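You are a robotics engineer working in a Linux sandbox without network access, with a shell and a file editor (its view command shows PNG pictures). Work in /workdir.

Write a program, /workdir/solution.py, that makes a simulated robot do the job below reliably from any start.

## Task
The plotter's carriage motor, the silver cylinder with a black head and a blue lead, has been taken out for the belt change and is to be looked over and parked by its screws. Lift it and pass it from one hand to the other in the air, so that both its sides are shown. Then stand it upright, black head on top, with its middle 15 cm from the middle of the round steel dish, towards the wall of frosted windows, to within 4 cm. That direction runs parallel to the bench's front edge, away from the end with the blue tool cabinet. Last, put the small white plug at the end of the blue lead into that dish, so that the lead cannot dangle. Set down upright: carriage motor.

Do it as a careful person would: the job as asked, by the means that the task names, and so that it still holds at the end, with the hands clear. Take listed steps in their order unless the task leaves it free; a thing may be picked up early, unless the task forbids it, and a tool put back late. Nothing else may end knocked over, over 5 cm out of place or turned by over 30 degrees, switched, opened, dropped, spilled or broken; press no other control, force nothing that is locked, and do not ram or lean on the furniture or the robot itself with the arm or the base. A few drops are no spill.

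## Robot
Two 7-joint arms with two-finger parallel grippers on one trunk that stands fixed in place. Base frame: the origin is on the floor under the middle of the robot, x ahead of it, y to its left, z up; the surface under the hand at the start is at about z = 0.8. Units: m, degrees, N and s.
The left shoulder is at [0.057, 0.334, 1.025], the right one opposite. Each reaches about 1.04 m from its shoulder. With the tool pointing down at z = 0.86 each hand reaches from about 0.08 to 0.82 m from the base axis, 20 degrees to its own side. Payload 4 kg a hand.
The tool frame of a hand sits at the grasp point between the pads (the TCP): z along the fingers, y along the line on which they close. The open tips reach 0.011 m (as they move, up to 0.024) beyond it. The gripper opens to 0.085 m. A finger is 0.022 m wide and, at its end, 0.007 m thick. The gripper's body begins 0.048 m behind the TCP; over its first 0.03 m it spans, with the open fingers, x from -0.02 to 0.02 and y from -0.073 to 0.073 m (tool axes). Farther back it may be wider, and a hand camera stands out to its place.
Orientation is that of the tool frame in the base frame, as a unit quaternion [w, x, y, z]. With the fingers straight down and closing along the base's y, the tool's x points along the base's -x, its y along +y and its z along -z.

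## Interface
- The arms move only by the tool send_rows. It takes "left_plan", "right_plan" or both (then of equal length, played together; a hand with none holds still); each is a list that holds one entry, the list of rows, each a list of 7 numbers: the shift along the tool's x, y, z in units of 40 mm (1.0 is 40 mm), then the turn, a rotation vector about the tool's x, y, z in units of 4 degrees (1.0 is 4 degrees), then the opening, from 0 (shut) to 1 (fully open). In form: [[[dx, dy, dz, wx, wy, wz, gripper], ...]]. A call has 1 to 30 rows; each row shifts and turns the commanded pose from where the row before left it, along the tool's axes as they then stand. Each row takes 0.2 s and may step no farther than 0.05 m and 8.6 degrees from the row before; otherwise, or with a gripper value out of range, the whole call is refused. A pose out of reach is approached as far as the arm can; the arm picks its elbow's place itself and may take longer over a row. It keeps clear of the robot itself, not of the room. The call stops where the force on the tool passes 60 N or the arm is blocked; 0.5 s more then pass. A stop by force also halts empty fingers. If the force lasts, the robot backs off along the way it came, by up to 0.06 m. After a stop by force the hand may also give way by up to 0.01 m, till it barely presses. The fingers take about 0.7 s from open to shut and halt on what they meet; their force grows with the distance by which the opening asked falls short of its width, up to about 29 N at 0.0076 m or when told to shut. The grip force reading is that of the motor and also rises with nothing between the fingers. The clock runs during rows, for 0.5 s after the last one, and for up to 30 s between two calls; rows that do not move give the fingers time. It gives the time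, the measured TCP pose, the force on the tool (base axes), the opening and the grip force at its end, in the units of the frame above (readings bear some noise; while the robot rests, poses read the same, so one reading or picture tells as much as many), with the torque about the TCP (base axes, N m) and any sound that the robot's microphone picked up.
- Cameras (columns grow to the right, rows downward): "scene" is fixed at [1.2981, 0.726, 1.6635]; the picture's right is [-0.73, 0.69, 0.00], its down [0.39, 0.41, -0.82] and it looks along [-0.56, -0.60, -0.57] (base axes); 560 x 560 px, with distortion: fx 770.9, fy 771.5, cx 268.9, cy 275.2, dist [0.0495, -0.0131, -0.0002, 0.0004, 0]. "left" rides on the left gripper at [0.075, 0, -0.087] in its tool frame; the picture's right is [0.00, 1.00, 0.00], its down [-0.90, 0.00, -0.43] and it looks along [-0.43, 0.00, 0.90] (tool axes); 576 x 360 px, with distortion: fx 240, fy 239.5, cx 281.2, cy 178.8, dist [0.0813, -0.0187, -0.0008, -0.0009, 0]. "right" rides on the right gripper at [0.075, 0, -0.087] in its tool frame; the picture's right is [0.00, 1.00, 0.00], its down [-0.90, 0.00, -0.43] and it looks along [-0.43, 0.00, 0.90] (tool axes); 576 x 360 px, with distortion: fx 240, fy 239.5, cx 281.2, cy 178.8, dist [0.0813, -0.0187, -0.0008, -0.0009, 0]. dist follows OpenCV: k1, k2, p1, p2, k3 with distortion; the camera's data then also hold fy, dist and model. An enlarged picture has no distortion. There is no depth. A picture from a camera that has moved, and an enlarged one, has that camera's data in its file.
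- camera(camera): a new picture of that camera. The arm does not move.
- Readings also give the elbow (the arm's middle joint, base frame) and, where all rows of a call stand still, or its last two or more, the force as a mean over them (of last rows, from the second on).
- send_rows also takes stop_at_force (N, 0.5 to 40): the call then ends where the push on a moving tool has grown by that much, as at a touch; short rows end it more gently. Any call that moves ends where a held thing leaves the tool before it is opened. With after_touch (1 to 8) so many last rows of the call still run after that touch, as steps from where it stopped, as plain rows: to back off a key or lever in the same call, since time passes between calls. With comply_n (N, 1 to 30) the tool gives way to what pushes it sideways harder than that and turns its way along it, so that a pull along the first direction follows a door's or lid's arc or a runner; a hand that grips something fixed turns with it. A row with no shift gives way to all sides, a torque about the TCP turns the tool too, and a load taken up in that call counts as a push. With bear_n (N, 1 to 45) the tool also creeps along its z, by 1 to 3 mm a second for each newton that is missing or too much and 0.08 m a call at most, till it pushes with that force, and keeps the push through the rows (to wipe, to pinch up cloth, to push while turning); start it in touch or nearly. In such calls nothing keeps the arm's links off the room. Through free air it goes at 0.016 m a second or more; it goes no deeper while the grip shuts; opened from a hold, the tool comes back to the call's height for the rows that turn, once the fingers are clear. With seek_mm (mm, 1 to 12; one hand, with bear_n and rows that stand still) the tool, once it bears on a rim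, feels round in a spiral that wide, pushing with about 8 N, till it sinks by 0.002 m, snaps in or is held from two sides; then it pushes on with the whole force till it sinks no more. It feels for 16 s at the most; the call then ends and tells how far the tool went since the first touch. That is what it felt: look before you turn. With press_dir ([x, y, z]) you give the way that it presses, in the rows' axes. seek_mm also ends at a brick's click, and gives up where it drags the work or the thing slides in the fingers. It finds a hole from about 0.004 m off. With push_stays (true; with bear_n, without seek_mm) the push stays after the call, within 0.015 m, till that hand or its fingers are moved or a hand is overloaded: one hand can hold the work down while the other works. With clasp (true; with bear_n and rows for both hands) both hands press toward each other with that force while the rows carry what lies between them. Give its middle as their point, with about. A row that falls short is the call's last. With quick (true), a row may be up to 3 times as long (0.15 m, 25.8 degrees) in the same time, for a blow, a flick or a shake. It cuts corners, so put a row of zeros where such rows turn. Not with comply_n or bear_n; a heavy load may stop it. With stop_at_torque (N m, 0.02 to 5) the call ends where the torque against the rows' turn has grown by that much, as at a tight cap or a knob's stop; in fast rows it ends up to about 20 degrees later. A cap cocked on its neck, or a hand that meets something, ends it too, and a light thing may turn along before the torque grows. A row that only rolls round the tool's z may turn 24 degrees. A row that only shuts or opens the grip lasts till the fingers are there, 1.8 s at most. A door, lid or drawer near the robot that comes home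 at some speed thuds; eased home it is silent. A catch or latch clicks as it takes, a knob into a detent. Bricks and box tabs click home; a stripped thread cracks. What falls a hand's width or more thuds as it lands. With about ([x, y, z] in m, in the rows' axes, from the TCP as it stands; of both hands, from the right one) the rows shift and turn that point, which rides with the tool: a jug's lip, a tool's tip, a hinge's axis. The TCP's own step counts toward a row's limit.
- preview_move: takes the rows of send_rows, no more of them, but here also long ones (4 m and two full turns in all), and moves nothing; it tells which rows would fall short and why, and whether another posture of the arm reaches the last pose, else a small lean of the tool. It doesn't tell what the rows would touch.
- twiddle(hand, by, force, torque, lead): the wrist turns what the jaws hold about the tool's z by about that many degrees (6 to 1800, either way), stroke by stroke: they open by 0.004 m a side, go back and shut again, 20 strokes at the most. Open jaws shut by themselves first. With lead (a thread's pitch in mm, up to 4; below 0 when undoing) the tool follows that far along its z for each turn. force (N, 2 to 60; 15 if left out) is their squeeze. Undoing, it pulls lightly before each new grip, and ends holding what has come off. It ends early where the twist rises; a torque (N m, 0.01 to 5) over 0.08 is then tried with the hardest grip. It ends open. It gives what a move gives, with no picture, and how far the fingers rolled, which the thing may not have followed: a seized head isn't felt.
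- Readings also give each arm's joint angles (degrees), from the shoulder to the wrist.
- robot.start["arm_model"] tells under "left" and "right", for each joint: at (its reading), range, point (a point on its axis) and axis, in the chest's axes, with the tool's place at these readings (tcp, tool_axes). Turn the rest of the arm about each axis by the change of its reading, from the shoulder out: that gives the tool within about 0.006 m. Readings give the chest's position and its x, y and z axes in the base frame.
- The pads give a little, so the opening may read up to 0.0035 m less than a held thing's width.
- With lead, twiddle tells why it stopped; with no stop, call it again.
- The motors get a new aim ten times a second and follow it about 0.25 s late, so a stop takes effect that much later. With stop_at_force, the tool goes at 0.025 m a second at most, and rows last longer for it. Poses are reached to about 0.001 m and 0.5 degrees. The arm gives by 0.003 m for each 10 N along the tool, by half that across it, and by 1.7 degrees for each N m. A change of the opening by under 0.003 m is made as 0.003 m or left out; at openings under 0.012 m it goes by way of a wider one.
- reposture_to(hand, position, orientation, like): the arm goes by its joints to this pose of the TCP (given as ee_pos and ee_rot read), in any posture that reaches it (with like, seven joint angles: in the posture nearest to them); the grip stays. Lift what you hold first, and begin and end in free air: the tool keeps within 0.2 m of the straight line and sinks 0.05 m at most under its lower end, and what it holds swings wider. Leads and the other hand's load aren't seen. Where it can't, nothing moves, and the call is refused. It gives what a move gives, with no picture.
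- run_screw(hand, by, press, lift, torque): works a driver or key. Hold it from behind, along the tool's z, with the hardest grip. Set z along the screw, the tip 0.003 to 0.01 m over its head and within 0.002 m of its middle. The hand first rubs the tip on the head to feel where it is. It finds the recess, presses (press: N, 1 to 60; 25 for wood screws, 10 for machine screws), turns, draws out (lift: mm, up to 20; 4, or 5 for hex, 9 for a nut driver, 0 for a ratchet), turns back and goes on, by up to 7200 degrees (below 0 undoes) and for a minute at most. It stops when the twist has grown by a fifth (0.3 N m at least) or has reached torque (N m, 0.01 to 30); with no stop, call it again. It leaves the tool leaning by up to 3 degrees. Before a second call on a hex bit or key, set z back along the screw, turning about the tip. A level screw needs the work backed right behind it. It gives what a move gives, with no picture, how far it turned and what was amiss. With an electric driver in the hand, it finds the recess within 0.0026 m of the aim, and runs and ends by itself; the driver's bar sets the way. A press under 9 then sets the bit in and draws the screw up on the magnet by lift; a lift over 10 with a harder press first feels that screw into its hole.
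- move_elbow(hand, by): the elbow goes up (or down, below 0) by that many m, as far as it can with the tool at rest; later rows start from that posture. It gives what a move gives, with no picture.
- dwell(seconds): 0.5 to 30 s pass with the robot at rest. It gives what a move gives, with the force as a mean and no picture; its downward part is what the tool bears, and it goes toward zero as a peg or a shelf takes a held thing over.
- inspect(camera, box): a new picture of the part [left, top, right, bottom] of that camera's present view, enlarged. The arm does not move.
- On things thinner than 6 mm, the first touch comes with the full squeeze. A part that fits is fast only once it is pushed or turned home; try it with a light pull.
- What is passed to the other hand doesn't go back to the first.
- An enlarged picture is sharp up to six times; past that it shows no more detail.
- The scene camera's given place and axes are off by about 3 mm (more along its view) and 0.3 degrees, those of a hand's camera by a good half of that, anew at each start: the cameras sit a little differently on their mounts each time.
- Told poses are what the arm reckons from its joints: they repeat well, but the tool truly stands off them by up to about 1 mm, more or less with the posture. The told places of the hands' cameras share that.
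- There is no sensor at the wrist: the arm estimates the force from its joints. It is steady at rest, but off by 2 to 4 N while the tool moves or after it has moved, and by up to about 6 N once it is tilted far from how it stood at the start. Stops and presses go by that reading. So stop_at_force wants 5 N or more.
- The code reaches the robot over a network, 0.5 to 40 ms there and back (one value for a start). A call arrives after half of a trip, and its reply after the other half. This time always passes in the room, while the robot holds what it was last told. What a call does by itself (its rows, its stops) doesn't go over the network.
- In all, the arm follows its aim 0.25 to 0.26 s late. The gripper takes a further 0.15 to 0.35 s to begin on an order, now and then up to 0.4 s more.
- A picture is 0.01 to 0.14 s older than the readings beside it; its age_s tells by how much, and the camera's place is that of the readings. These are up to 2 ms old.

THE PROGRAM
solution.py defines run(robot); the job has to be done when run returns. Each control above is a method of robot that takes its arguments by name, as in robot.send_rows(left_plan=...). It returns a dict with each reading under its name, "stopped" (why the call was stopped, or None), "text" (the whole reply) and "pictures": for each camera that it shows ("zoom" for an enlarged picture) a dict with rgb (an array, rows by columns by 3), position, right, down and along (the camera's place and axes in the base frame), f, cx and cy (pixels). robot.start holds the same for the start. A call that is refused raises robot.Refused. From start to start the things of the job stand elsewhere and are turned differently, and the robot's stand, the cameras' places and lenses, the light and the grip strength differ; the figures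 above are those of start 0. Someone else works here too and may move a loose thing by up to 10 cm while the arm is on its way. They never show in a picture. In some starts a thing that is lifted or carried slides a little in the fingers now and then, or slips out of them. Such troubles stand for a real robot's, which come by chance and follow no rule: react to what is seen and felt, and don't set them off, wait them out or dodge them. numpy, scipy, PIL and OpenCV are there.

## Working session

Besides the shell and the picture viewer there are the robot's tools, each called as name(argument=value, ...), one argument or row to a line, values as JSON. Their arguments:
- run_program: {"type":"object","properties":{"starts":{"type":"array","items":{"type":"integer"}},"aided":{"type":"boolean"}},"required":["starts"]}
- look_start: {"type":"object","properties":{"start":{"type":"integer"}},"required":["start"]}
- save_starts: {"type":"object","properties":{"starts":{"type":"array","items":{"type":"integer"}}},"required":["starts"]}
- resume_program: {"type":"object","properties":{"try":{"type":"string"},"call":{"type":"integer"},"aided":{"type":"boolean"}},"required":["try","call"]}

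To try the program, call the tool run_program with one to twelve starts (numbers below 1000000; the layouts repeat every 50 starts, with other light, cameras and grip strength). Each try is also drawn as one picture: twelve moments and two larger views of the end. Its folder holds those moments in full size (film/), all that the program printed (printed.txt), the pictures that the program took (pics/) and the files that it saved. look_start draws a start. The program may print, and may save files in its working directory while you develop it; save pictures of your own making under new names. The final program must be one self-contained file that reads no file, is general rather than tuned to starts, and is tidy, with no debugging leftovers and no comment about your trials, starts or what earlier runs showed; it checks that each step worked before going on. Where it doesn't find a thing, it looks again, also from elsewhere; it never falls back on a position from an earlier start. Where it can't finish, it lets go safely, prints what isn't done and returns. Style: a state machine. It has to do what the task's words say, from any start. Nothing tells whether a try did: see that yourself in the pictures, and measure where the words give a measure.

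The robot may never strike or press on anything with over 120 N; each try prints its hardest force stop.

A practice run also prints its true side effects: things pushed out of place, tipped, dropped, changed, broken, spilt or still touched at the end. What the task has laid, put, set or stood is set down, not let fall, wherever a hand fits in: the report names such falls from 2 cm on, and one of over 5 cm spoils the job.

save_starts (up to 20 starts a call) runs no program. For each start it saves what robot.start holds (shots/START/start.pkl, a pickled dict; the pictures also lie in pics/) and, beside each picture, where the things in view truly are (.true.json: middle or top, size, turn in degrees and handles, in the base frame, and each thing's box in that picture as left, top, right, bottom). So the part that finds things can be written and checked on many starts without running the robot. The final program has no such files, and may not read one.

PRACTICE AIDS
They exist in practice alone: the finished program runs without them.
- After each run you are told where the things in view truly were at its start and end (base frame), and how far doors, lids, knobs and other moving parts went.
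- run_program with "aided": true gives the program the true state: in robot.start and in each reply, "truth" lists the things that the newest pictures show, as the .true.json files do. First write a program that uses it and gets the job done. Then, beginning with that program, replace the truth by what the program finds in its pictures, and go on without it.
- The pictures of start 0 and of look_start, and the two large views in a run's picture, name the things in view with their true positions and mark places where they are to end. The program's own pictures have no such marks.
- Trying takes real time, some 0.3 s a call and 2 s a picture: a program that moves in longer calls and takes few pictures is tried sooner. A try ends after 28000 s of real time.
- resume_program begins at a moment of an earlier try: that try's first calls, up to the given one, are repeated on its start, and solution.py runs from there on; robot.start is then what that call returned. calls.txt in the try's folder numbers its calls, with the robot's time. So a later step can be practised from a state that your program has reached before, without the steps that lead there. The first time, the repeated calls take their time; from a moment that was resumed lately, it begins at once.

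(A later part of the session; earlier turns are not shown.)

```bash
cd /workdir; cat runs/031_start912218/calls.txt | cut -c1-140 | awk 'NR%1==0' | grep -v inspect | grep -v preview | head -330 | awk '{printf "%s | ", substr($0,1,70)} NR%3==0{print ""}' | head -120
```

```text
1 2.6 s send_rows | 2 6.4 s reposture_to | 3 11.2 s reposture_to | 
4 11.2 s camera | 5 11.2 s camera | 6 11.3 s camera | 
7 14.8 s send_rows | 8 14.8 s camera | 9 14.9 s camera | 
10 17.1 s send_rows | 11 17.1 s camera | 12 17.2 s camera | 
13 20.3 s send_rows | 16 27.7 s send_rows | 19 50.4 s reposture_to | 
20 60.9 s reposture_to | 21 62.6 s send_rows | 22 63.8 s send_rows | 
24 65.7 s send_rows | 26 67.5 s send_rows | 28 69.1 s send_rows | 
30 71.7 s send_rows | 32 73.8 s send_rows | 33 76.1 s send_rows | 
37 80.7 s send_rows | 38 85.0 s send_rows | 39 87.0 s send_rows | 
40 89.9 s send_rows | 43 94.3 s reposture_to | 44 96.6 s send_rows | 
47 98.3 s send_rows | 48 99.6 s send_rows | 51 101.4 s send_rows | 
52 103.3 s send_rows | 53 105.1 s send_rows | 54 106.9 s send_rows | 
55 108.0 s send_rows | 56 109.5 s send_rows | 57 112.2 s send_rows | 
58 114.3 s send_rows | 59 127.5 s reposture_to | 60 128.6 s send_rows | 
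63 128.7 s camera | 64 128.8 s camera | 65 128.8 s camera | 
67 132.5 s send_rows | 72 132.8 s camera | 73 132.8 s camera | 
74 132.9 s camera | 76 134.9 s send_rows | 79 136.5 s send_rows | 
80 138.0 s send_rows | 81 140.3 s send_rows | 82 141.6 s send_rows | 
83 144.2 s send_rows | 84 145.3 s send_rows | 85 146.6 s send_rows | 
86 148.7 s send_rows | 87 150.4 s send_rows | 88 154.8 s reposture_to | 
89 155.9 s send_rows | 90 155.9 s camera | 91 156.0 s camera | 
92 156.0 s camera | 93 159.3 s send_rows | 94 159.3 s camera | 
95 159.3 s camera | 96 161.5 s send_rows | 97 161.5 s camera | 
98 161.5 s camera | 99 165.1 s send_rows | 102 174.9 s send_rows | 
105 178.7 s send_rows | 108 180.9 s send_rows | 111 190.8 s reposture_to | 
112 198.3 s reposture_to | 113 200.4 s send_rows | 114 201.5 s send_rows | 
116 203.5 s send_rows | 118 205.3 s send_rows | 120 206.9 s send_rows | 
122 209.5 s send_rows | 124 212.0 s send_rows | 125 214.4 s send_rows | 
129 217.8 s send_rows | 130 221.7 s send_rows | 131 223.6 s send_rows | 
132 226.5 s send_rows | 135 226.9 s camera | 136 226.9 s camera | 
137 227.0 s camera | 139 229.2 s send_rows | 142 231.0 s send_rows | 
143 232.5 s send_rows | 144 234.0 s send_rows | 145 235.2 s send_rows | 
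146 237.0 s send_rows | 147 238.1 s send_rows | 148 239.6 s send_rows | 
149 242.3 s send_rows | 150 244.8 s send_rows | 151 255.3 s reposture_to | 
152 256.4 s send_rows | 153 256.4 s camera | 154 256.4 s camera | 
155 256.5 s camera | 156 259.8 s send_rows | 157 259.8 s camera | 
158 259.8 s camera | 159 261.9 s send_rows | 160 261.9 s camera | 
161 262.0 s camera | 162 265.1 s send_rows | 165 272.1 s send_rows | 
168 281.0 s reposture_to | 169 290.4 s reposture_to | 170 292.1 s send_rows | 
171 293.2 s send_rows | 173 295.2 s send_rows | 175 297.2 s send_rows | 
177 298.8 s send_rows | 179 301.6 s send_rows | 181 303.7 s send_rows | 
182 306.0 s send_rows | 186 309.9 s send_rows | 187 312.4 s send_rows | 
188 315.1 s send_rows | 189 317.8 s send_rows | 192 318.1 s camera | 
193 318.2 s camera | 194 318.2 s camera | 196 320.2 s send_rows | 
199 322.0 s send_rows | 200 323.5 s send_rows | 201 325.3 s send_rows | 
202 326.4 s send_rows | 203 328.2 s send_rows | 204 329.3 s send_rows | 
205 332.0 s send_rows | 206 334.7 s send_rows | 207 337.4 s send_rows | 
208 348.4 s reposture_to | 209 349.5 s send_rows | 210 349.5 s camera | 
211 349.5 s camera | 212 349.5 s camera | 213 353.0 s send_rows | 
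214 353.0 s camera | 215 353.0 s camera | 216 355.1 s send_rows | 
217 355.1 s camera | 218 355.2 s camera | 219 358.3 s send_rows | 
222 364.1 s send_rows | 225 373.2 s reposture_to | 226 381.9 s reposture_to | 
227 383.6 s send_rows | 228 384.7 s send_rows | 230 386.7 s send_rows | 
232 388.7 s send_rows | 234 390.3 s send_rows | 236 393.1 s send_rows | 
238 395.2 s send_rows | 239 397.5 s send_rows | 243 401.3 s send_rows | 
244 404.0 s send_rows | 245 405.9 s send_rows | 246 408.7 s send_rows | 
249 409.1 s camera | 250 409.1 s camera | 251 409.1 s camera | 
253 411.1 s send_rows | 256 412.9 s send_rows | 257 414.4 s send_rows | 
258 416.2 s send_rows | 259 417.4 s send_rows | 260 419.2 s send_rows | 
261 420.4 s send_rows | 262 422.1 s send_rows | 263 424.8 s send_rows | 
264 427.5 s send_rows | 265 437.4 s reposture_to | 266 438.7 s send_rows | 
267 438.7 s camera | 268 438.8 s camera | 269 438.8 s camera | 
270 442.2 s send_rows | 271 442.2 s camera | 272 442.3 s camera | 
273 444.4 s send_rows | 274 444.4 s camera | 275 444.4 s camera | 
276 447.4 s send_rows | 279 453.6 s send_rows | 282 463.1 s reposture_to | 
283 472.6 s reposture_to | 284 474.4 s send_rows | 285 475.4 s send_rows | 
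287 477.4 s send_rows | 289 479.2 s send_rows | 291 480.8 s send_rows | 
293 483.4 s send_rows | 295 485.5 s send_rows | 296 487.8 s send_rows | 
300 491.7 s send_rows | 301 497.2 s send_rows | 302 499.1 s send_rows | 
303 502.0 s send_rows | 306 502.4 s camera | 307 502.4 s camera | 
308 502.4 s camera | 310 505.4 s send_rows | 313 507.3 s send_rows | 
314 508.8 s send_rows | 315 510.7 s send_rows | 316 512.5 s send_rows | 
317 513.6 s send_rows | 318 515.1 s send_rows | 319 517.9 s send_rows | 
320 520.6 s send_rows | 321 533.2 s reposture_to | 322 534.3 s send_rows | 
323 534.3 s camera | 324 534.4 s camera | 325 534.4 s camera | 
326 537.7 s send_rows | 327 537.7 s camera | 328 537.7 s camera | 
329 539.9 s send_rows | 330 539.9 s camera | 331 539.9 s camera | 
332 543.4 s send_rows | 335 549.2 s send_rows | 338 551.9 s send_rows | 
341 554.8 s send_rows | 342 560.6 s reposture_to | 343 564.4 s reposture_to | 
344 566.9 s send_rows | 345 568.0 s send_rows | 347 569.4 s send_rows | 
348 570.7 s send_rows | 350 572.1 s send_rows | 351 573.8 s send_rows | 
352 574.9 s send_rows | 353 576.6 s send_rows | 354 576.6 s camera | 
355 576.6 s camera | 356 576.7 s camera | 358 578.2 s send_rows | 
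359 580.1 s send_rows | 360 582.0 s send_rows | 361 583.9 s send_rows | 
362 585.8 s send_rows | 363 587.7 s send_rows | 364 589.6 s send_rows | 
365 591.9 s send_rows | 366 593.6 s send_rows | 367 595.3 s send_rows | 
368 598.9 s send_rows | 369 608.2 s reposture_to | 370 610.0 s send_rows | 
371 610.0 s camera | 372 610.0 s camera | 373 610.1 s camera | 
374 613.5 s send_rows | 375 613.5 s camera | 376 613.5 s camera | 
377 615.7 s send_rows | 378 615.7 s camera | 379 615.7 s camera | 
380 618.9 s send_rows | 383 625.9 s send_rows | 386 635.3 s reposture_to | 
387 643.5 s reposture_to | 388 645.2 s send_rows | 389 646.3 s send_rows | 
391 648.3 s send_rows | 393 650.1 s send_rows | 395 651.7 s send_rows | 
397 654.3 s send_rows | 399 656.6 s send_rows | 400 659.0 s send_rows | 
404 663.1 s send_rows | 405 665.6 s send_rows | 406 667.5 s send_rows | 
407 670.2 s send_rows | 410 670.6 s camera | 411 670.6 s camera | 
412 670.7 s camera | 414 673.0 s send_rows | 417 675.0 s send_rows | 
418 676.5 s send_rows | 419 678.4 s send_rows | 420 680.2 s send_rows | 
421 681.3 s send_rows | 422 682.8 s send_rows | 423 685.5 s send_rows | 
424 688.2 s send_rows | 425 698.3 s reposture_to | 426 699.4 s send_rows | 
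427 699.4 s camera | 428 699.5 s camera | 429 699.5 s camera | 
430 702.9 s send_rows | 431 702.9 s camera | 432 703.0 s camera | 
433 705.1 s send_rows | 434 705.1 s camera | 435 705.2 s camera | 
436 708.2 s send_rows | 439 716.2 s send_rows | 442 726.0 s reposture_to | 
443 732.9 s reposture_to | 444 734.6 s send_rows | 445 735.7 s send_rows | 
447 737.7 s send_rows | 449 739.5 s send_rows | 451 741.1 s send_rows | 
453 743.8 s send_rows | 455 745.7 s send_rows | 456 748.0 s send_rows | 
460 751.9 s send_rows | 461 754.4 s send_rows | 462 756.3 s send_rows | 
463 759.0 s send_rows | 466 759.4 s camera | 467 759.4 s camera | 
468 759.5 s camera | 470 761.5 s send_rows | 473 763.6 s send_rows | 
```

View /workdir/runs/031_start912218/film.png

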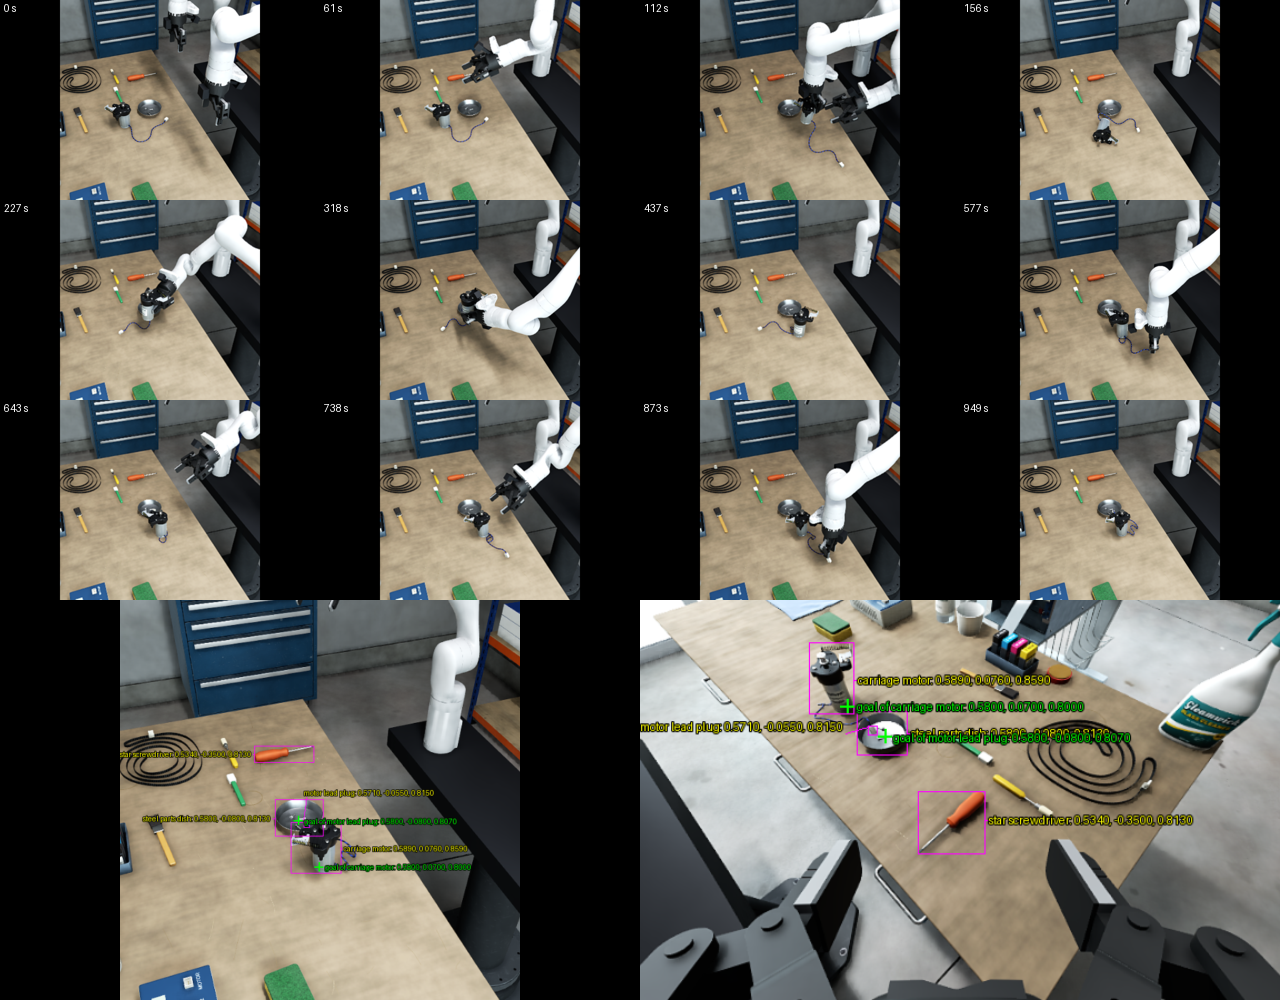

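```bash
cd /workdir; cat parts/50_job.py
```

```text
# ------------------------------------------------------------------------------------------ job

SAFE_Z = 1.08
PARK = {hand: shift(0.40, SIDE[hand] * 0.48, 1.16) @ aim(-SIDE[hand] * 45, 34) for hand in HANDS}
SEEN = 0.25                            # the least score of a fit that is believed
MOTOR_FOUND, PLUG_FOUND = 0.32, 0.40   # the same in a search among other things
PLAINLY_SEEN = 0.38                    # a score that ends the search for the motor


class Arms:
    """The moves that the steps of the job are made of."""

    def __init__(self, rig, eyes):
        self.rig, self.eyes = rig, eyes

    def rise(self, hand):
        tool = self.rig.tool(hand)
        if tool[2, 3] < SAFE_Z - 0.01:
            self.rig.move(hand, raised(tool, SAFE_Z - tool[2, 3]))

    def travel(self, hand, goal, joints=None):
        """Take an empty hand over everything on the bench to the goal. Returns whether it got there."""
        if self.rig.at(hand, goal):
            return True
        self.rise(hand)
        chain, backs = self.rig.chains[hand], np.array([0, 0.05, 0.1, 0.15])
        inward = heading(bearing(chain.shoulder - goal[:3, 3]))
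        stops = [shift(*back * inward) @ raised(goal, max(0.0, SAFE_Z - goal[2, 3])) for back in backs]
        postures, strains = chain.solve(stops) if joints is None else chain.follow([[goal, s] for s in stops], joints)
        best = np.argmin(strains + 5 * backs)
        above = stops[best]
        for share in (0.4, 1.0):
            if self.rig.reposture(hand, above, postures[best]):
                break
            self.rig.move(hand, blend(self.rig.tool(hand), above, share))
        if self.rig.at(hand, above, 0.05, 10) and not self.rig.at(hand, goal):
            self.rig.move(hand, goal, 0.1)
        return self.rig.at(hand, goal)

    def park(self, *hands):
        for hand in hands:
            self.travel(hand, PARK[hand])
            if self.rig.openings[hand] < 1:
                self.rig.grip(hand, FULL_OPENING)

    def overview(self, variation):
        """Wide views of the whole bench, from the fixed camera and from three places of each hand."""
        self.park(*HANDS)
        views = [self.eyes.wide(camera) for camera in ("scene", *HANDS)]
        for x in (0.70, 0.48):
            self.rig.move_both({hand: shift(x + 0.03 * variation, SIDE[hand] * (0.17 + 0.05 * abs(variation)), 1.15)
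                                @ aim(-SIDE[hand] * 12, 58) for hand in HANDS}, 0.2)
            views += [self.eyes.wide(hand) for hand in HANDS]
        return views

    def watch(self, point, radius, variation):
        """Enlarged views of the point from both sides."""
        goals = {}
        for hand in HANDS:
            azimuth = -SIDE[hand] * 52 + 14 * variation
            eye = point - 0.47 * (aim(azimuth, 60)[:3, 2])
            goals[hand] = shift(*eye) @ aim(azimuth, 48) @ shift(*-self.eyes.mounts[hand][:3, 3])
        self.rig.move_both(goals, 0.2)
        return [self.eyes.close_up(hand, point, radius) for hand in HANDS]

    def approach(self, pick, thing, locate, looks):
        """Come in along the grip's way, with a look at some of its steps.

        locate gives the thing's pose from an earlier one, or None if it is no longer there.
        Returns the thing's pose; if it has gone or something is in the way, backs out and returns None.
        """
        hand, grip = pick.hand, pick.grip
        for index, step in enumerate(grip.way):
            goal = thing @ grip.hold @ step
            last = index == len(grip.way) - 1
            self.rig.move(hand, goal, 0.025 if last else 0.08, **{"stop_at_force": 8} if last else {})
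            seen = locate(thing) if index in looks else thing
            if seen is None or not self.rig.at(hand, goal, 0.006):
                self.back_out(pick, thing)
                return None
            thing = seen if index < len(grip.way) - 2 else thing
        return thing

    def back_out(self, pick, thing):
        """Leave by the way that the hand came, from wherever it has got to."""
        way = [thing @ pick.grip.hold @ step for step in pick.grip.way]
        reached = np.argmin([apart(self.rig.tool(pick.hand), tool)[0] for tool in way])
        for tool in reversed(way[:reached]):
            self.rig.move(pick.hand, tool, 0.08)

    def holds(self, hand, least, most):
        return least < self.rig.width(hand) < most

    def lower(self, hand, height):
        """Go down until what the hand holds touches, which is expected with the tool at this height."""
        for _ in range(4):
            tool = self.rig.tool(hand)
            stopped = self.rig.move(hand, raised(tool, min(height - tool[2, 3], 0) - 0.012), 0.025, stop_at_force=5)
            now = self.rig.tool(hand)[2, 3]
            if stopped and (now < height + 0.006 or tool[2, 3] - now < 0.0015):
                return True
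        return False

    def let_go(self, hand, motor):
        """Ease the fingers off the motor and draw the hand away. Returns the shift that it has not made."""
        width, (_, eased, out) = self.rig.width(hand), motor @ way_out(inverse(motor) @ self.rig.tool(hand))
        self.rig.grip(hand, *(width + more for more in (0.002, 0.002, 0.002, 0.005)))
        self.rig.move(hand, eased, 0.03)
        self.rig.grip(hand, *(width + more for more in (0.010, 0.015, 0.02)))
        self.rig.move(hand, out, 0.06)
        if not self.rig.at(hand, out):
            self.rig.call("move_elbow", hand=hand, by=0.3)
            self.rig.move(hand, out, 0.06)
        return (out - self.rig.tool(hand))[:3, 3]


class State(enum.Enum):
    SURVEY = enum.auto()
    FETCH_MOTOR = enum.auto()
    CARRY_MOTOR = enum.auto()
    PASS_MOTOR = enum.auto()
    STAND_MOTOR = enum.auto()
    FETCH_PLUG = enum.auto()
    LAY_PLUG = enum.auto()
    FINISH = enum.auto()
    ENDED = enum.auto()


class Job:
    """The state machine. Each state has a method that does its step, checks it and returns the next state.

    Whatever goes wrong leads back to SURVEY, which looks at the bench afresh and decides what is left to do.
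    """

    MOST_VISITS = 12

    def __init__(self, robot):
        self.rig = Rig(robot)
        self.eyes = Eyes(self.rig)
        self.arms, self.planner = Arms(self.rig, self.eyes), Planner(self.rig.chains)
        self.visits = Counter()
        self.motor = self.dish = self.plug = None  # poses, as last seen
        self.hand = self.hold = None               # the hand that holds something, and its hold
        self.receiver = None                       # the hand to which the motor has been passed
        self.route = None                          # the route last taken with the motor in hand
        self.places = None                         # free places in the dish, in its frame
        self.foot_height = np.inf                  # the bench's height as the cameras see it, by the motor's foot
        self.plug_tries = 0                        # since the lead was last laid out
        self.parked = self.plug_in_dish = False

    def run(self):
        steps = {State.SURVEY: self.survey, State.FETCH_MOTOR: self.fetch_motor, State.CARRY_MOTOR: self.carry_motor,
                 State.PASS_MOTOR: self.pass_motor, State.STAND_MOTOR: self.stand_motor,
                 State.FETCH_PLUG: self.fetch_plug, State.LAY_PLUG: self.lay_plug, State.FINISH: self.finish}
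        state = State.SURVEY
        while state is not State.ENDED:
            self.visits[state] += 1
            if self.visits[state] > self.MOST_VISITS:
                state = State.FINISH
            try:
                state = steps[state]()
            except (self.rig.robot.Refused, ValueError, cv2.error) as trouble:
                print(f"{state.name} failed: {trouble}")
                state = State.ENDED if state is State.FINISH else State.FINISH if self.hand else State.SURVEY
        self.report()

    def report(self):
        for done, step in ((self.receiver, "passing the motor from one hand to the other"),
                           (self.parked, "standing the motor beside the dish"),
                           (self.plug_in_dish, "putting the plug into the dish")):
            if not done:
                print("Not done:", step)

    # ------------------------------------------------------------------------------- looking

    def set_dish(self, dish):
        self.dish = dish
        self.planner.spot = dish[:3, 3] + PARKING_DISTANCE * self.planner.bench.leftward
        self.planner.bench.things["dish"] = carry(dish, DISH_SKIN)

    def find_dish(self, views, variation):
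        for candidate in dish_candidates(views)[:2]:
            close = self.arms.watch(carry(candidate.pose, (0, 0, 0.02)), 0.09, variation)
            fit = fit_dish(close, candidate.pose)
            if fit.score > SEEN:
                return fit.pose, close
        return None, []

    def examine_standing(self, candidate, variation):
        """The standing motor, seen closely. It is taken to be flat on the bench unless it leans or seems raised."""
        close = self.arms.watch(carry(candidate, (0, 0, 0.07)), 0.11, variation)
        flat = best_of([fit_resting_motor(close, candidate), fit_standing_motor(close, candidate[:3, 3])])
        free = refine(close, MOTOR_PARTS, flat.pose, (0.004, 0.004, 0.003, 2.5, 2.5, 3))
        if free.score > MOTOR_FOUND and not self.visits[State.CARRY_MOTOR]:
            self.planner.curl = lead_curl(close, flat.pose)
        if free.score > PLAINLY_SEEN:
            self.foot_height = min(self.foot_height, free.pose[2, 3])
            if free.pose[2, 3] - self.foot_height > 0.0028 or lean(free.pose) > 3.3:
                return Fit(free.score, raised(free.pose, BENCH_Z - self.foot_height))
        return Fit(free.score, flat.pose)

    def find_motor(self, views, variation):
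        """Look for it standing and, unless it is plainly there, lying."""
        bench = self.planner.bench
        standing = (self.examine_standing(fit.pose, variation) for fit in standing_candidates(views, bench)[:2])
        fallen = (fit_lying_motor(self.arms.watch(point, 0.14, variation), point)
                  for point in motor_spots(views, bench, 0.035, 0.025))
        fits = []
        for fit in itertools.chain(standing, fallen):
            if fit.score > PLAINLY_SEEN:
                return fit.pose
            fits += [fit] if fit.score > MOTOR_FOUND else []
        return best_of(fits).pose

    def find_plug(self, views, variation):
        """Look for it on the bench, disregarding the bright spots of the motor and of the dish."""
        known = [carry(self.dish, DISH), *(carry(self.motor, corners) for _, corners in MOTOR_PARTS)]
        for point in plug_candidates([view.hide(known) for view in views], self.motor, self.dish):
            fit = best_of(fit_plug([view.hide(known)], point) for view in self.arms.watch(point, 0.06, variation))
            if fit.score > PLUG_FOUND:
                return fit.pose
        return None

    def relocate_motor(self, hand, motor):
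        fit = fit_resting_motor([self.eyes.close_up(hand, carry(motor, (0, 0, 0.07)), 0.11)], motor, 0.005, 5)
        distance, angle = apart(fit.pose, motor)
        return fit.pose if fit.score > SEEN and distance < 0.012 and angle < 10 else None

    def relocate_plug(self, hand, plug):
        fit = fit_plug([self.eyes.close_up(hand, plug[:3, 3], 0.05)], plug[:3, 3])
        distance, angle = apart(fit.pose, plug)
        return fit.pose if fit.score > SEEN and distance < 0.012 and angle < 25 else None

    def relocate_dish(self):
        """Follow the dish if it has been moved since the survey."""
        views = [self.eyes.wide(camera) for camera in ("scene", *HANDS)]
        fit = best_of(fit for fit in dish_candidates(views) if 0.015 < apart(fit.pose, self.dish)[0] < 0.15)
        if fit.score > max(SEEN, fit_dish(views, self.dish, 0.002).score + 0.12):
            self.set_dish(fit.pose)

    def stands_on_lead(self):
        return lean(self.motor) < 20 and (lean(self.motor) > 3 or self.motor[2, 3] > BENCH_Z + 0.002)

    def stands_in_place(self):
        """Whether the motor is at its spot and flat on the bench; after many tries, whether it is nearly so."""
        off_by = np.linalg.norm((standing_at(self.planner.spot, yaw(self.motor)) - self.motor)[:2, 3])
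        if self.visits[State.FETCH_MOTOR] > 6:
            return off_by < 0.028 and lean(self.motor) < 6
        return off_by < 0.022 and lean(self.motor) < 6 and not self.stands_on_lead()

    def held_motor(self):
        return self.rig.tool(self.hand) @ inverse(self.hold)

    def holds_motor(self):
        return self.arms.holds(self.hand, 0.04, 0.07)

    def refit_hold(self, *earlier):
        """Look how the motor sits in the hand. Returns the other hand's view of it."""
        tool, middle = self.rig.tool(self.hand), carry(self.held_motor(), (0, 0, 0.07))
        other = self.eyes.close_up(OTHER[self.hand], middle, 0.12)
        fit = fit_held_motor([self.eyes.close_up(self.hand, middle, 0.12), other, *earlier], tool, self.hold)
        if fit.score > SEEN:
            self.hold = inverse(fit.pose) @ tool
        return other

    def reach(self, pick, thing, relocate, looks):
        """Bring the open fingers round a thing on the bench. Returns its pose, or None if that failed."""
        self.arms.park(OTHER[pick.hand])
        if self.arms.travel(pick.hand, thing @ pick.grip.hold @ pick.grip.way[0], pick.joints):
            found = self.arms.approach(pick, thing, lambda known: relocate(pick.hand, known), looks)
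            if found is not None:
                return found
        self.planner.failed.append(thing @ pick.grip.hold)
        return None

    def vetted(self, plan, tools_of):
        """A way to carry what is held, planned anew while the robot foresees that its arm would fall short."""
        for _ in range(5):
            way = plan()
            if way is None or not self.rig.falls_short(self.hand, tools_of(way.path, self.hold)):
                break
            self.planner.failed.append(way.path[-1] @ self.hold)
        return way

    def lost(self):
        """The hand is empty after all."""
        self.hand = None
        self.rig.call("dwell", seconds=1.0)
        return State.SURVEY

    # -------------------------------------------------------------------------------- states

    def survey(self):
        """Find everything and decide what is to be done next."""
        variation = (0, 0, 1, -1)[self.visits[State.SURVEY] % 4]
        views = self.arms.overview(variation)
        self.planner.bench = bench = Bench(views)
        dish, dish_views = self.find_dish(views, variation)
        self.motor = self.find_motor(views, variation)
        if dish is None or self.motor is None:
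            return State.SURVEY
        self.set_dish(dish)
        bench.forget(dish[None, :3, 3], DISH_RADIUS + 0.03)
        bench.forget(carry(self.motor, MOTOR_SKIN), 0.04)
        self.parked = self.receiver is not None and self.stands_in_place()
        if not self.parked:
            return State.FETCH_MOTOR
        self.plug = self.find_plug(views, variation)
        self.plug_in_dish = self.plug is None and lead_in_dish(dish_views, dish)
        if self.plug_in_dish:
            return State.FINISH
        self.plug_tries += 1
        if self.plug_tries > 3:
            return State.FETCH_MOTOR
        if self.plug is None:
            return State.SURVEY
        free = free_places(dish_views, dish, lead_entry(self.plug, self.motor, dish))
        self.places = carry(inverse(dish), [*free, dish[:3, 3]])
        return State.FETCH_PLUG

    def fetch_motor(self):
        """Take the motor by its can and lift it."""
        self.planner.bench.things.pop("motor", None)
        if self.route and (self.parked or self.stands_on_lead()):
            self.planner.failed_lays[self.route.lay] += 1
        self.route, self.parked, self.plug_tries = None, False, 0
        pick = self.planner.motor_pick(self.motor, self.receiver)
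        motor = pick and self.reach(pick, self.motor, self.relocate_motor, range(5))
        if motor is None:
            return State.SURVEY
        hand = pick.hand
        self.receiver = hand if hand == self.receiver else None
        self.hand, self.hold = hand, inverse(motor) @ self.rig.tool(hand)
        self.rig.grip(hand, 0)
        if not self.holds_motor():
            self.rig.grip(hand, FULL_OPENING)
            self.arms.back_out(pick, motor)
            return self.lost()
        self.rig.move(hand, raised(self.rig.tool(hand), CARRY_HEIGHT), 0.08)
        return State.CARRY_MOTOR

    def carry_motor(self):
        """Hang the lead clear of the bench, lay it out and bring the motor over its place."""
        if not self.holds_motor():
            return self.lost()
        self.refit_hold()
        state = self.hand, self.hold, self.held_motor(), self.rig.joints(self.hand), self.route and self.route.lay
        self.route = None if self.receiver else self.vetted(lambda: self.planner.route_to_pass(*state), tool_path)
        self.route = self.route or self.vetted(lambda: self.planner.route_to_stand(*state), tool_path)
        if self.route is None:
            return State.STAND_MOTOR
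        for motor in self.route.path:
            self.rig.move(self.hand, motor @ self.hold, 0.1)
            if not self.holds_motor():
                return self.lost()
        return State.PASS_MOTOR if self.route.handover else State.STAND_MOTOR

    def pass_motor(self):
        """The other hand takes the head; only then does the first let go of the can."""
        pick, giver = self.route.handover, self.hand
        side_view = self.refit_hold()
        motor = self.held_motor()
        if apart(motor, self.route.path[-1])[1] > 10 or np.isinf(sharing_cost(self.hold, pick.grip)):
            return State.CARRY_MOTOR

        def locate(known):
            self.refit_hold(side_view)
            distance, angle = apart(self.held_motor(), known)
            return self.held_motor() if self.holds_motor() and distance < 0.012 and angle < 8 else None

        beside = shift(0, SIDE[pick.hand] * 0.10, 0.04) @ motor @ pick.grip.hold @ pick.grip.way[0]
        if self.arms.travel(pick.hand, beside, pick.joints):
            motor = self.arms.approach(pick, motor, locate, (0, 2))
            if motor is not None and abs(self.rig.grip(pick.hand, 0) - HEAD_WIDTH) < 0.005:
                motor = self.held_motor()
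                self.receiver = self.hand = pick.hand
                self.hold = inverse(motor) @ self.rig.tool(pick.hand)
                missing = self.arms.let_go(giver, motor)
                if np.linalg.norm(missing) > 0.02:
                    self.rig.move(self.hand, shift(*-missing) @ self.rig.tool(self.hand), 0.06)
                self.arms.park(giver)
                return State.STAND_MOTOR
        self.rig.grip(pick.hand, FULL_OPENING)
        self.arms.back_out(pick, self.held_motor())
        self.arms.park(pick.hand)
        return State.CARRY_MOTOR

    def stand_motor(self):
        """Set the motor down upright: at its place if there is a route, else wherever there is room."""
        hand = self.hand
        if not self.holds_motor():
            return self.lost()
        self.refit_hold()
        self.relocate_dish()
        hold, joints = self.hold, self.rig.joints(hand)
        trip = self.route and self.vetted(lambda: self.planner.stand(hand, hold, joints, self.route.lay), tool_path)
        trip = trip or self.vetted(lambda: self.planner.put_down(hand, hold, self.held_motor(), joints), tool_path)
        if trip is None:
            return State.FINISH
        for index, motor in enumerate(trip.path[:-1]):
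            self.rig.move(hand, motor @ self.hold, 0.06)
            if not self.holds_motor():
                return self.lost()
            if index == 0:
                self.refit_hold()
                if apart(self.hold, hold)[0] > 0.008:
                    return State.STAND_MOTOR
        if not self.arms.lower(hand, (trip.path[-1] @ self.hold)[2, 3]):
            return State.FINISH
        self.arms.let_go(hand, self.held_motor())
        self.hand = None
        return State.SURVEY

    def fetch_plug(self):
        """Take the plug by its sides and lift it."""
        self.planner.bench.things["motor"] = carry(self.motor, MOTOR_SKIN)
        self.planner.bench.forget(self.plug[None, :3, 3], 0.035)
        pick = self.planner.plug_pick(self.plug, self.motor, self.dish, self.receiver)
        if pick is None:
            return State.FETCH_MOTOR
        hand = pick.hand
        self.rig.grip(hand, PLUG_OPENING)
        plug = self.reach(pick, self.plug, self.relocate_plug, (0, 2))
        if plug is None:
            return State.SURVEY
        self.hand, self.hold, self.plug = hand, pick.grip.hold, plug
        self.rig.grip(hand, 0)
        if not self.holds_plug():
            self.rig.grip(hand, PLUG_OPENING)
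            return self.lost()
        self.rig.move(hand, raised(self.rig.tool(hand), PLUG_HEIGHT), 0.06)
        return State.LAY_PLUG

    def holds_plug(self):
        return self.arms.holds(self.hand, 0.007, 0.023)

    def lay_plug(self):
        """Carry the plug round to the dish and lay it on a free part of the floor."""
        hand = self.hand
        self.relocate_dish()
        trip = self.vetted(lambda: self.planner.plug_trip(hand, self.hold, self.plug, self.rig.joints(hand),
                                                          self.motor, self.dish, self.places), np.matmul)
        if trip is None:
            return State.FINISH
        *way, end = trip.path @ self.hold
        for tool in way:
            self.rig.move(hand, tool, 0.08)
            if not self.holds_plug():
                return self.lost()
        self.rig.move(hand, end, 0.025, stop_at_force=6)
        self.rig.grip(hand, *np.linspace(self.rig.width(hand) + 0.004, self.rig.width(hand) + 0.009, 3))
        self.rig.move(hand, way[-1], 0.05)
        self.hand = None
        return State.SURVEY

    def finish(self):
        """Set down whatever is still held and take the hands away."""
        if self.hand is not None and self.holds_motor():
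            self.route = None
            self.stand_motor()
        if self.hand is not None:
            self.arms.lower(self.hand, BENCH_Z)
            self.rig.grip(self.hand, *np.linspace(self.rig.width(self.hand), FULL_OPENING, 12))
            self.rig.move(self.hand, self.rig.tool(self.hand) @ shift(z=-0.1), 0.06)
        self.arms.park(*HANDS)
        return State.ENDED


def run(robot):
    Job(robot).run()
```

```bash
cd /workdir; python - <<'E'
import glob,cv2,numpy as np,json
fs=sorted(glob.glob('runs/031_start912218/pics/*scene.png'))
print(len(fs))
ts=[]
for f in fs:
    im=cv2.imread(f)[130:400,130:400]
    im=cv2.resize(im,(300,300));cv2.putText(im,f.split('/')[-1][:4],(4,16),0,.55,(0,255,0),2);ts.append(im)
while len(ts)%6: ts.append(np.zeros_like(ts[0]))
cv2.imwrite('view/a.png',np.vstack([np.hstack(ts[i:i+6]) for i in range(0,len(ts),6)]))
E
ls runs/031_start912218/pics | grep png | wc -l
```

```text
22
275
```

View /workdir/view/a.png

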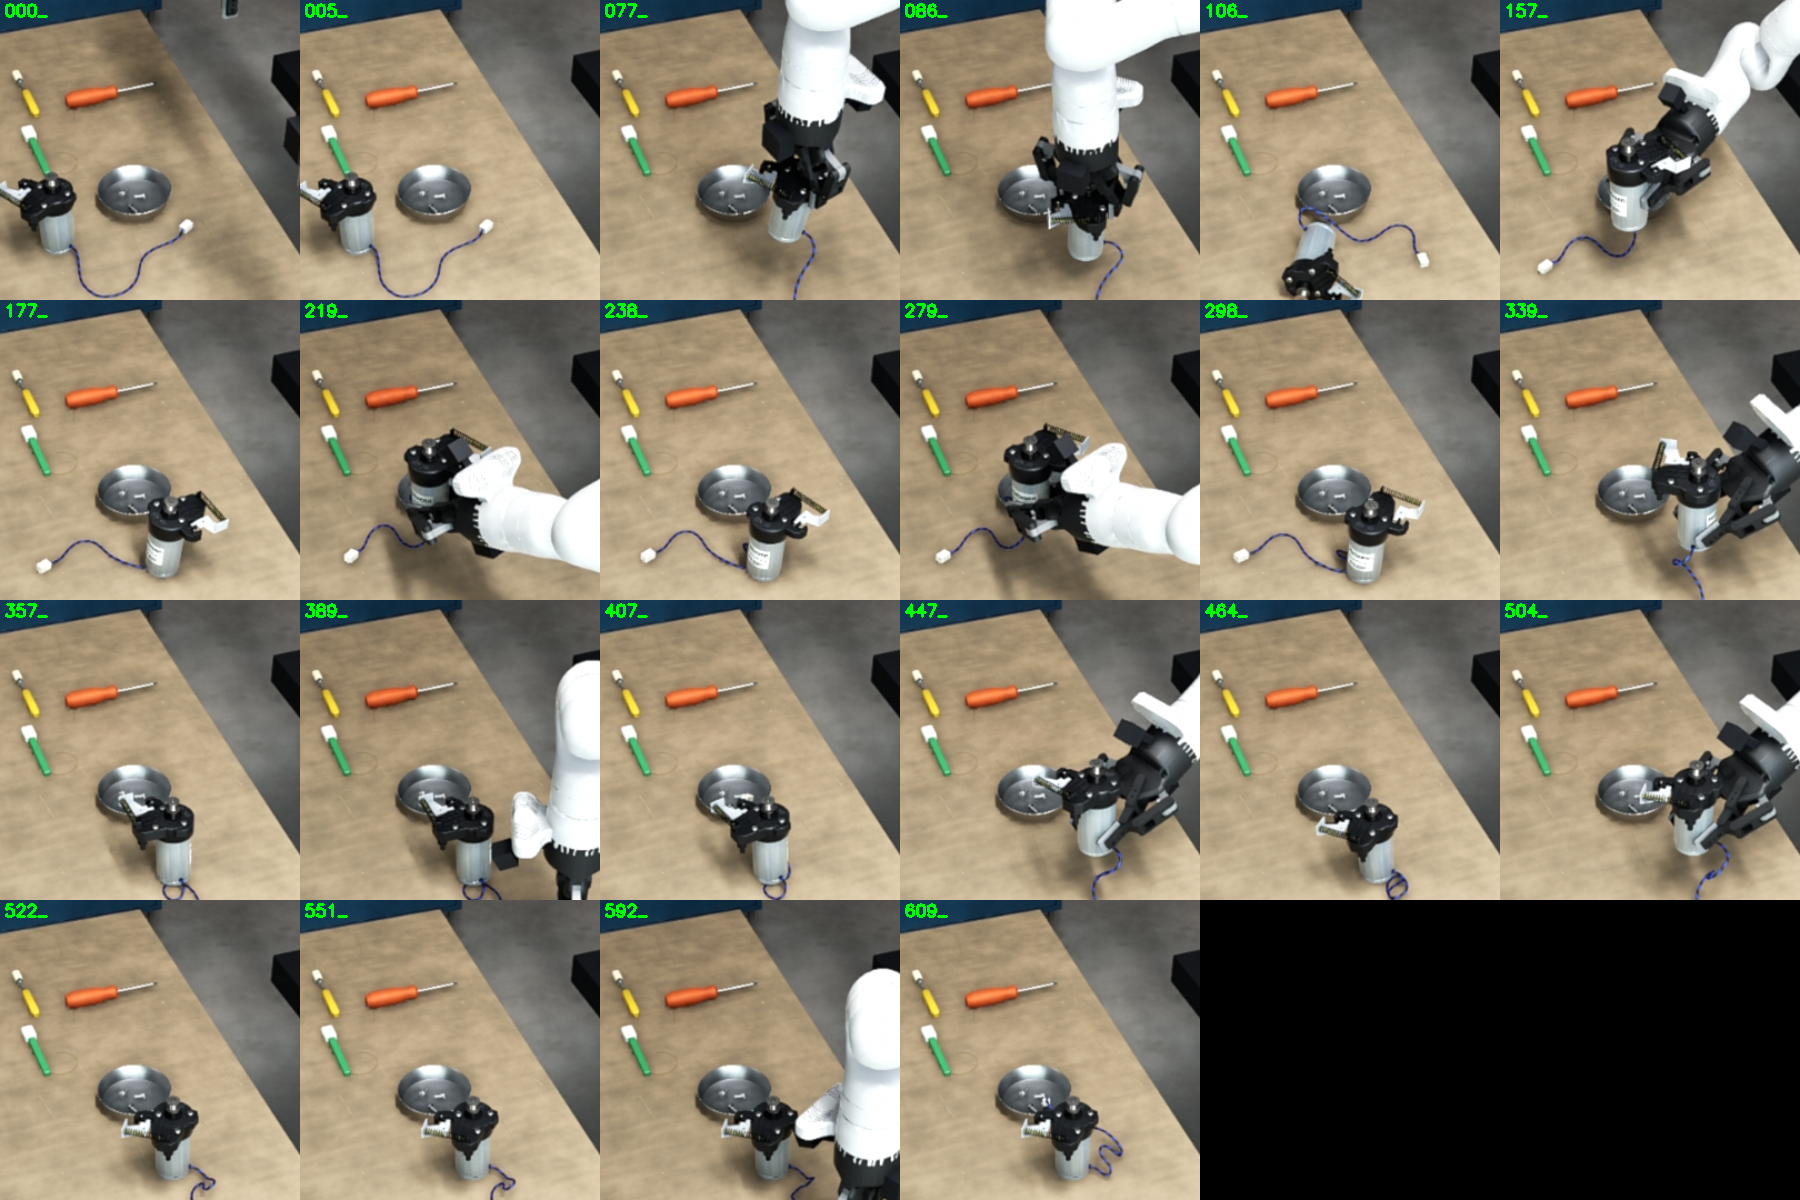

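```bash
cd /workdir; cat dev/strip.py; ls runs/031_start912218/pics | grep png | sed -n 20,60p | tr '\n' ' '; sed -n 56,90p runs/031_start912218/calls.txt | tr '\n' '|'
```

```text
import sys,glob,json,cv2,numpy as np,re
# usage: strip.py run first last cols : the program's own zoom pictures by number
run,a,b,cols=sys.argv[1],int(sys.argv[2]),int(sys.argv[3]),int(sys.argv[4]);tiles=[]
for f in sorted(glob.glob(f'runs/{run}/pics/*zoom.png')):
    n=int(f.split('/')[-1][:3])
    if a<=n<=b:
        im=cv2.resize(cv2.imread(f),(256,160));cv2.putText(im,str(n),(4,16),0,.55,(0,255,0),2);tiles.append(im)
while len(tiles)%cols: tiles.append(tiles[0]*0)
cv2.imwrite(sys.argv[5] if len(sys.argv)>5 else 'view/a.png',np.vstack([np.hstack(tiles[i:i+cols]) for i in range(0,len(tiles),cols)]))
041_zoom.png 042_zoom.png 050_zoom.png 051_zoom.png 055_zoom.png 056_zoom.png 060_zoom.png 061_zoom.png 075_zoom.png 076_zoom.png 077_scene.png 078_left.png 079_right.png 082_zoom.png 083_zoom.png 084_zoom.png 085_zoom.png 086_scene.png 087_left.png 088_right.png 091_zoom.png 092_zoom.png 106_scene.png 107_left.png 108_right.png 110_left.png 111_right.png 113_left.png 114_right.png 117_zoom.png 118_zoom.png 121_zoom.png 122_zoom.png 124_zoom.png 125_zoom.png 127_zoom.png 128_zoom.png 135_zoom.png 137_zoom.png 139_zoom.png 141_zoom.png 56 109.5 s send_rows|57 112.2 s send_rows|58 114.3 s send_rows|59 127.5 s reposture_to|60 128.6 s send_rows|61 128.6 s inspect|62 128.6 s inspect|63 128.7 s camera|64 128.8 s camera|65 128.8 s camera|66 129.1 s preview_move|67 132.5 s send_rows|68 132.5 s inspect|69 132.6 s inspect|70 132.7 s inspect|71 132.7 s inspect|72 132.8 s camera|73 132.8 s camera|74 132.9 s camera|75 133.1 s preview_move|76 134.9 s send_rows|77 134.9 s inspect|78 134.9 s inspect|79 136.5 s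 send_rows|80 138.0 s send_rows|81 140.3 s send_rows|82 141.6 s send_rows|83 144.2 s send_rows|84 145.3 s send_rows|85 146.6 s send_rows|86 148.7 s send_rows|87 150.4 s send_rows|88 154.8 s reposture_to|89 155.9 s send_rows|90 155.9 s camera|
```

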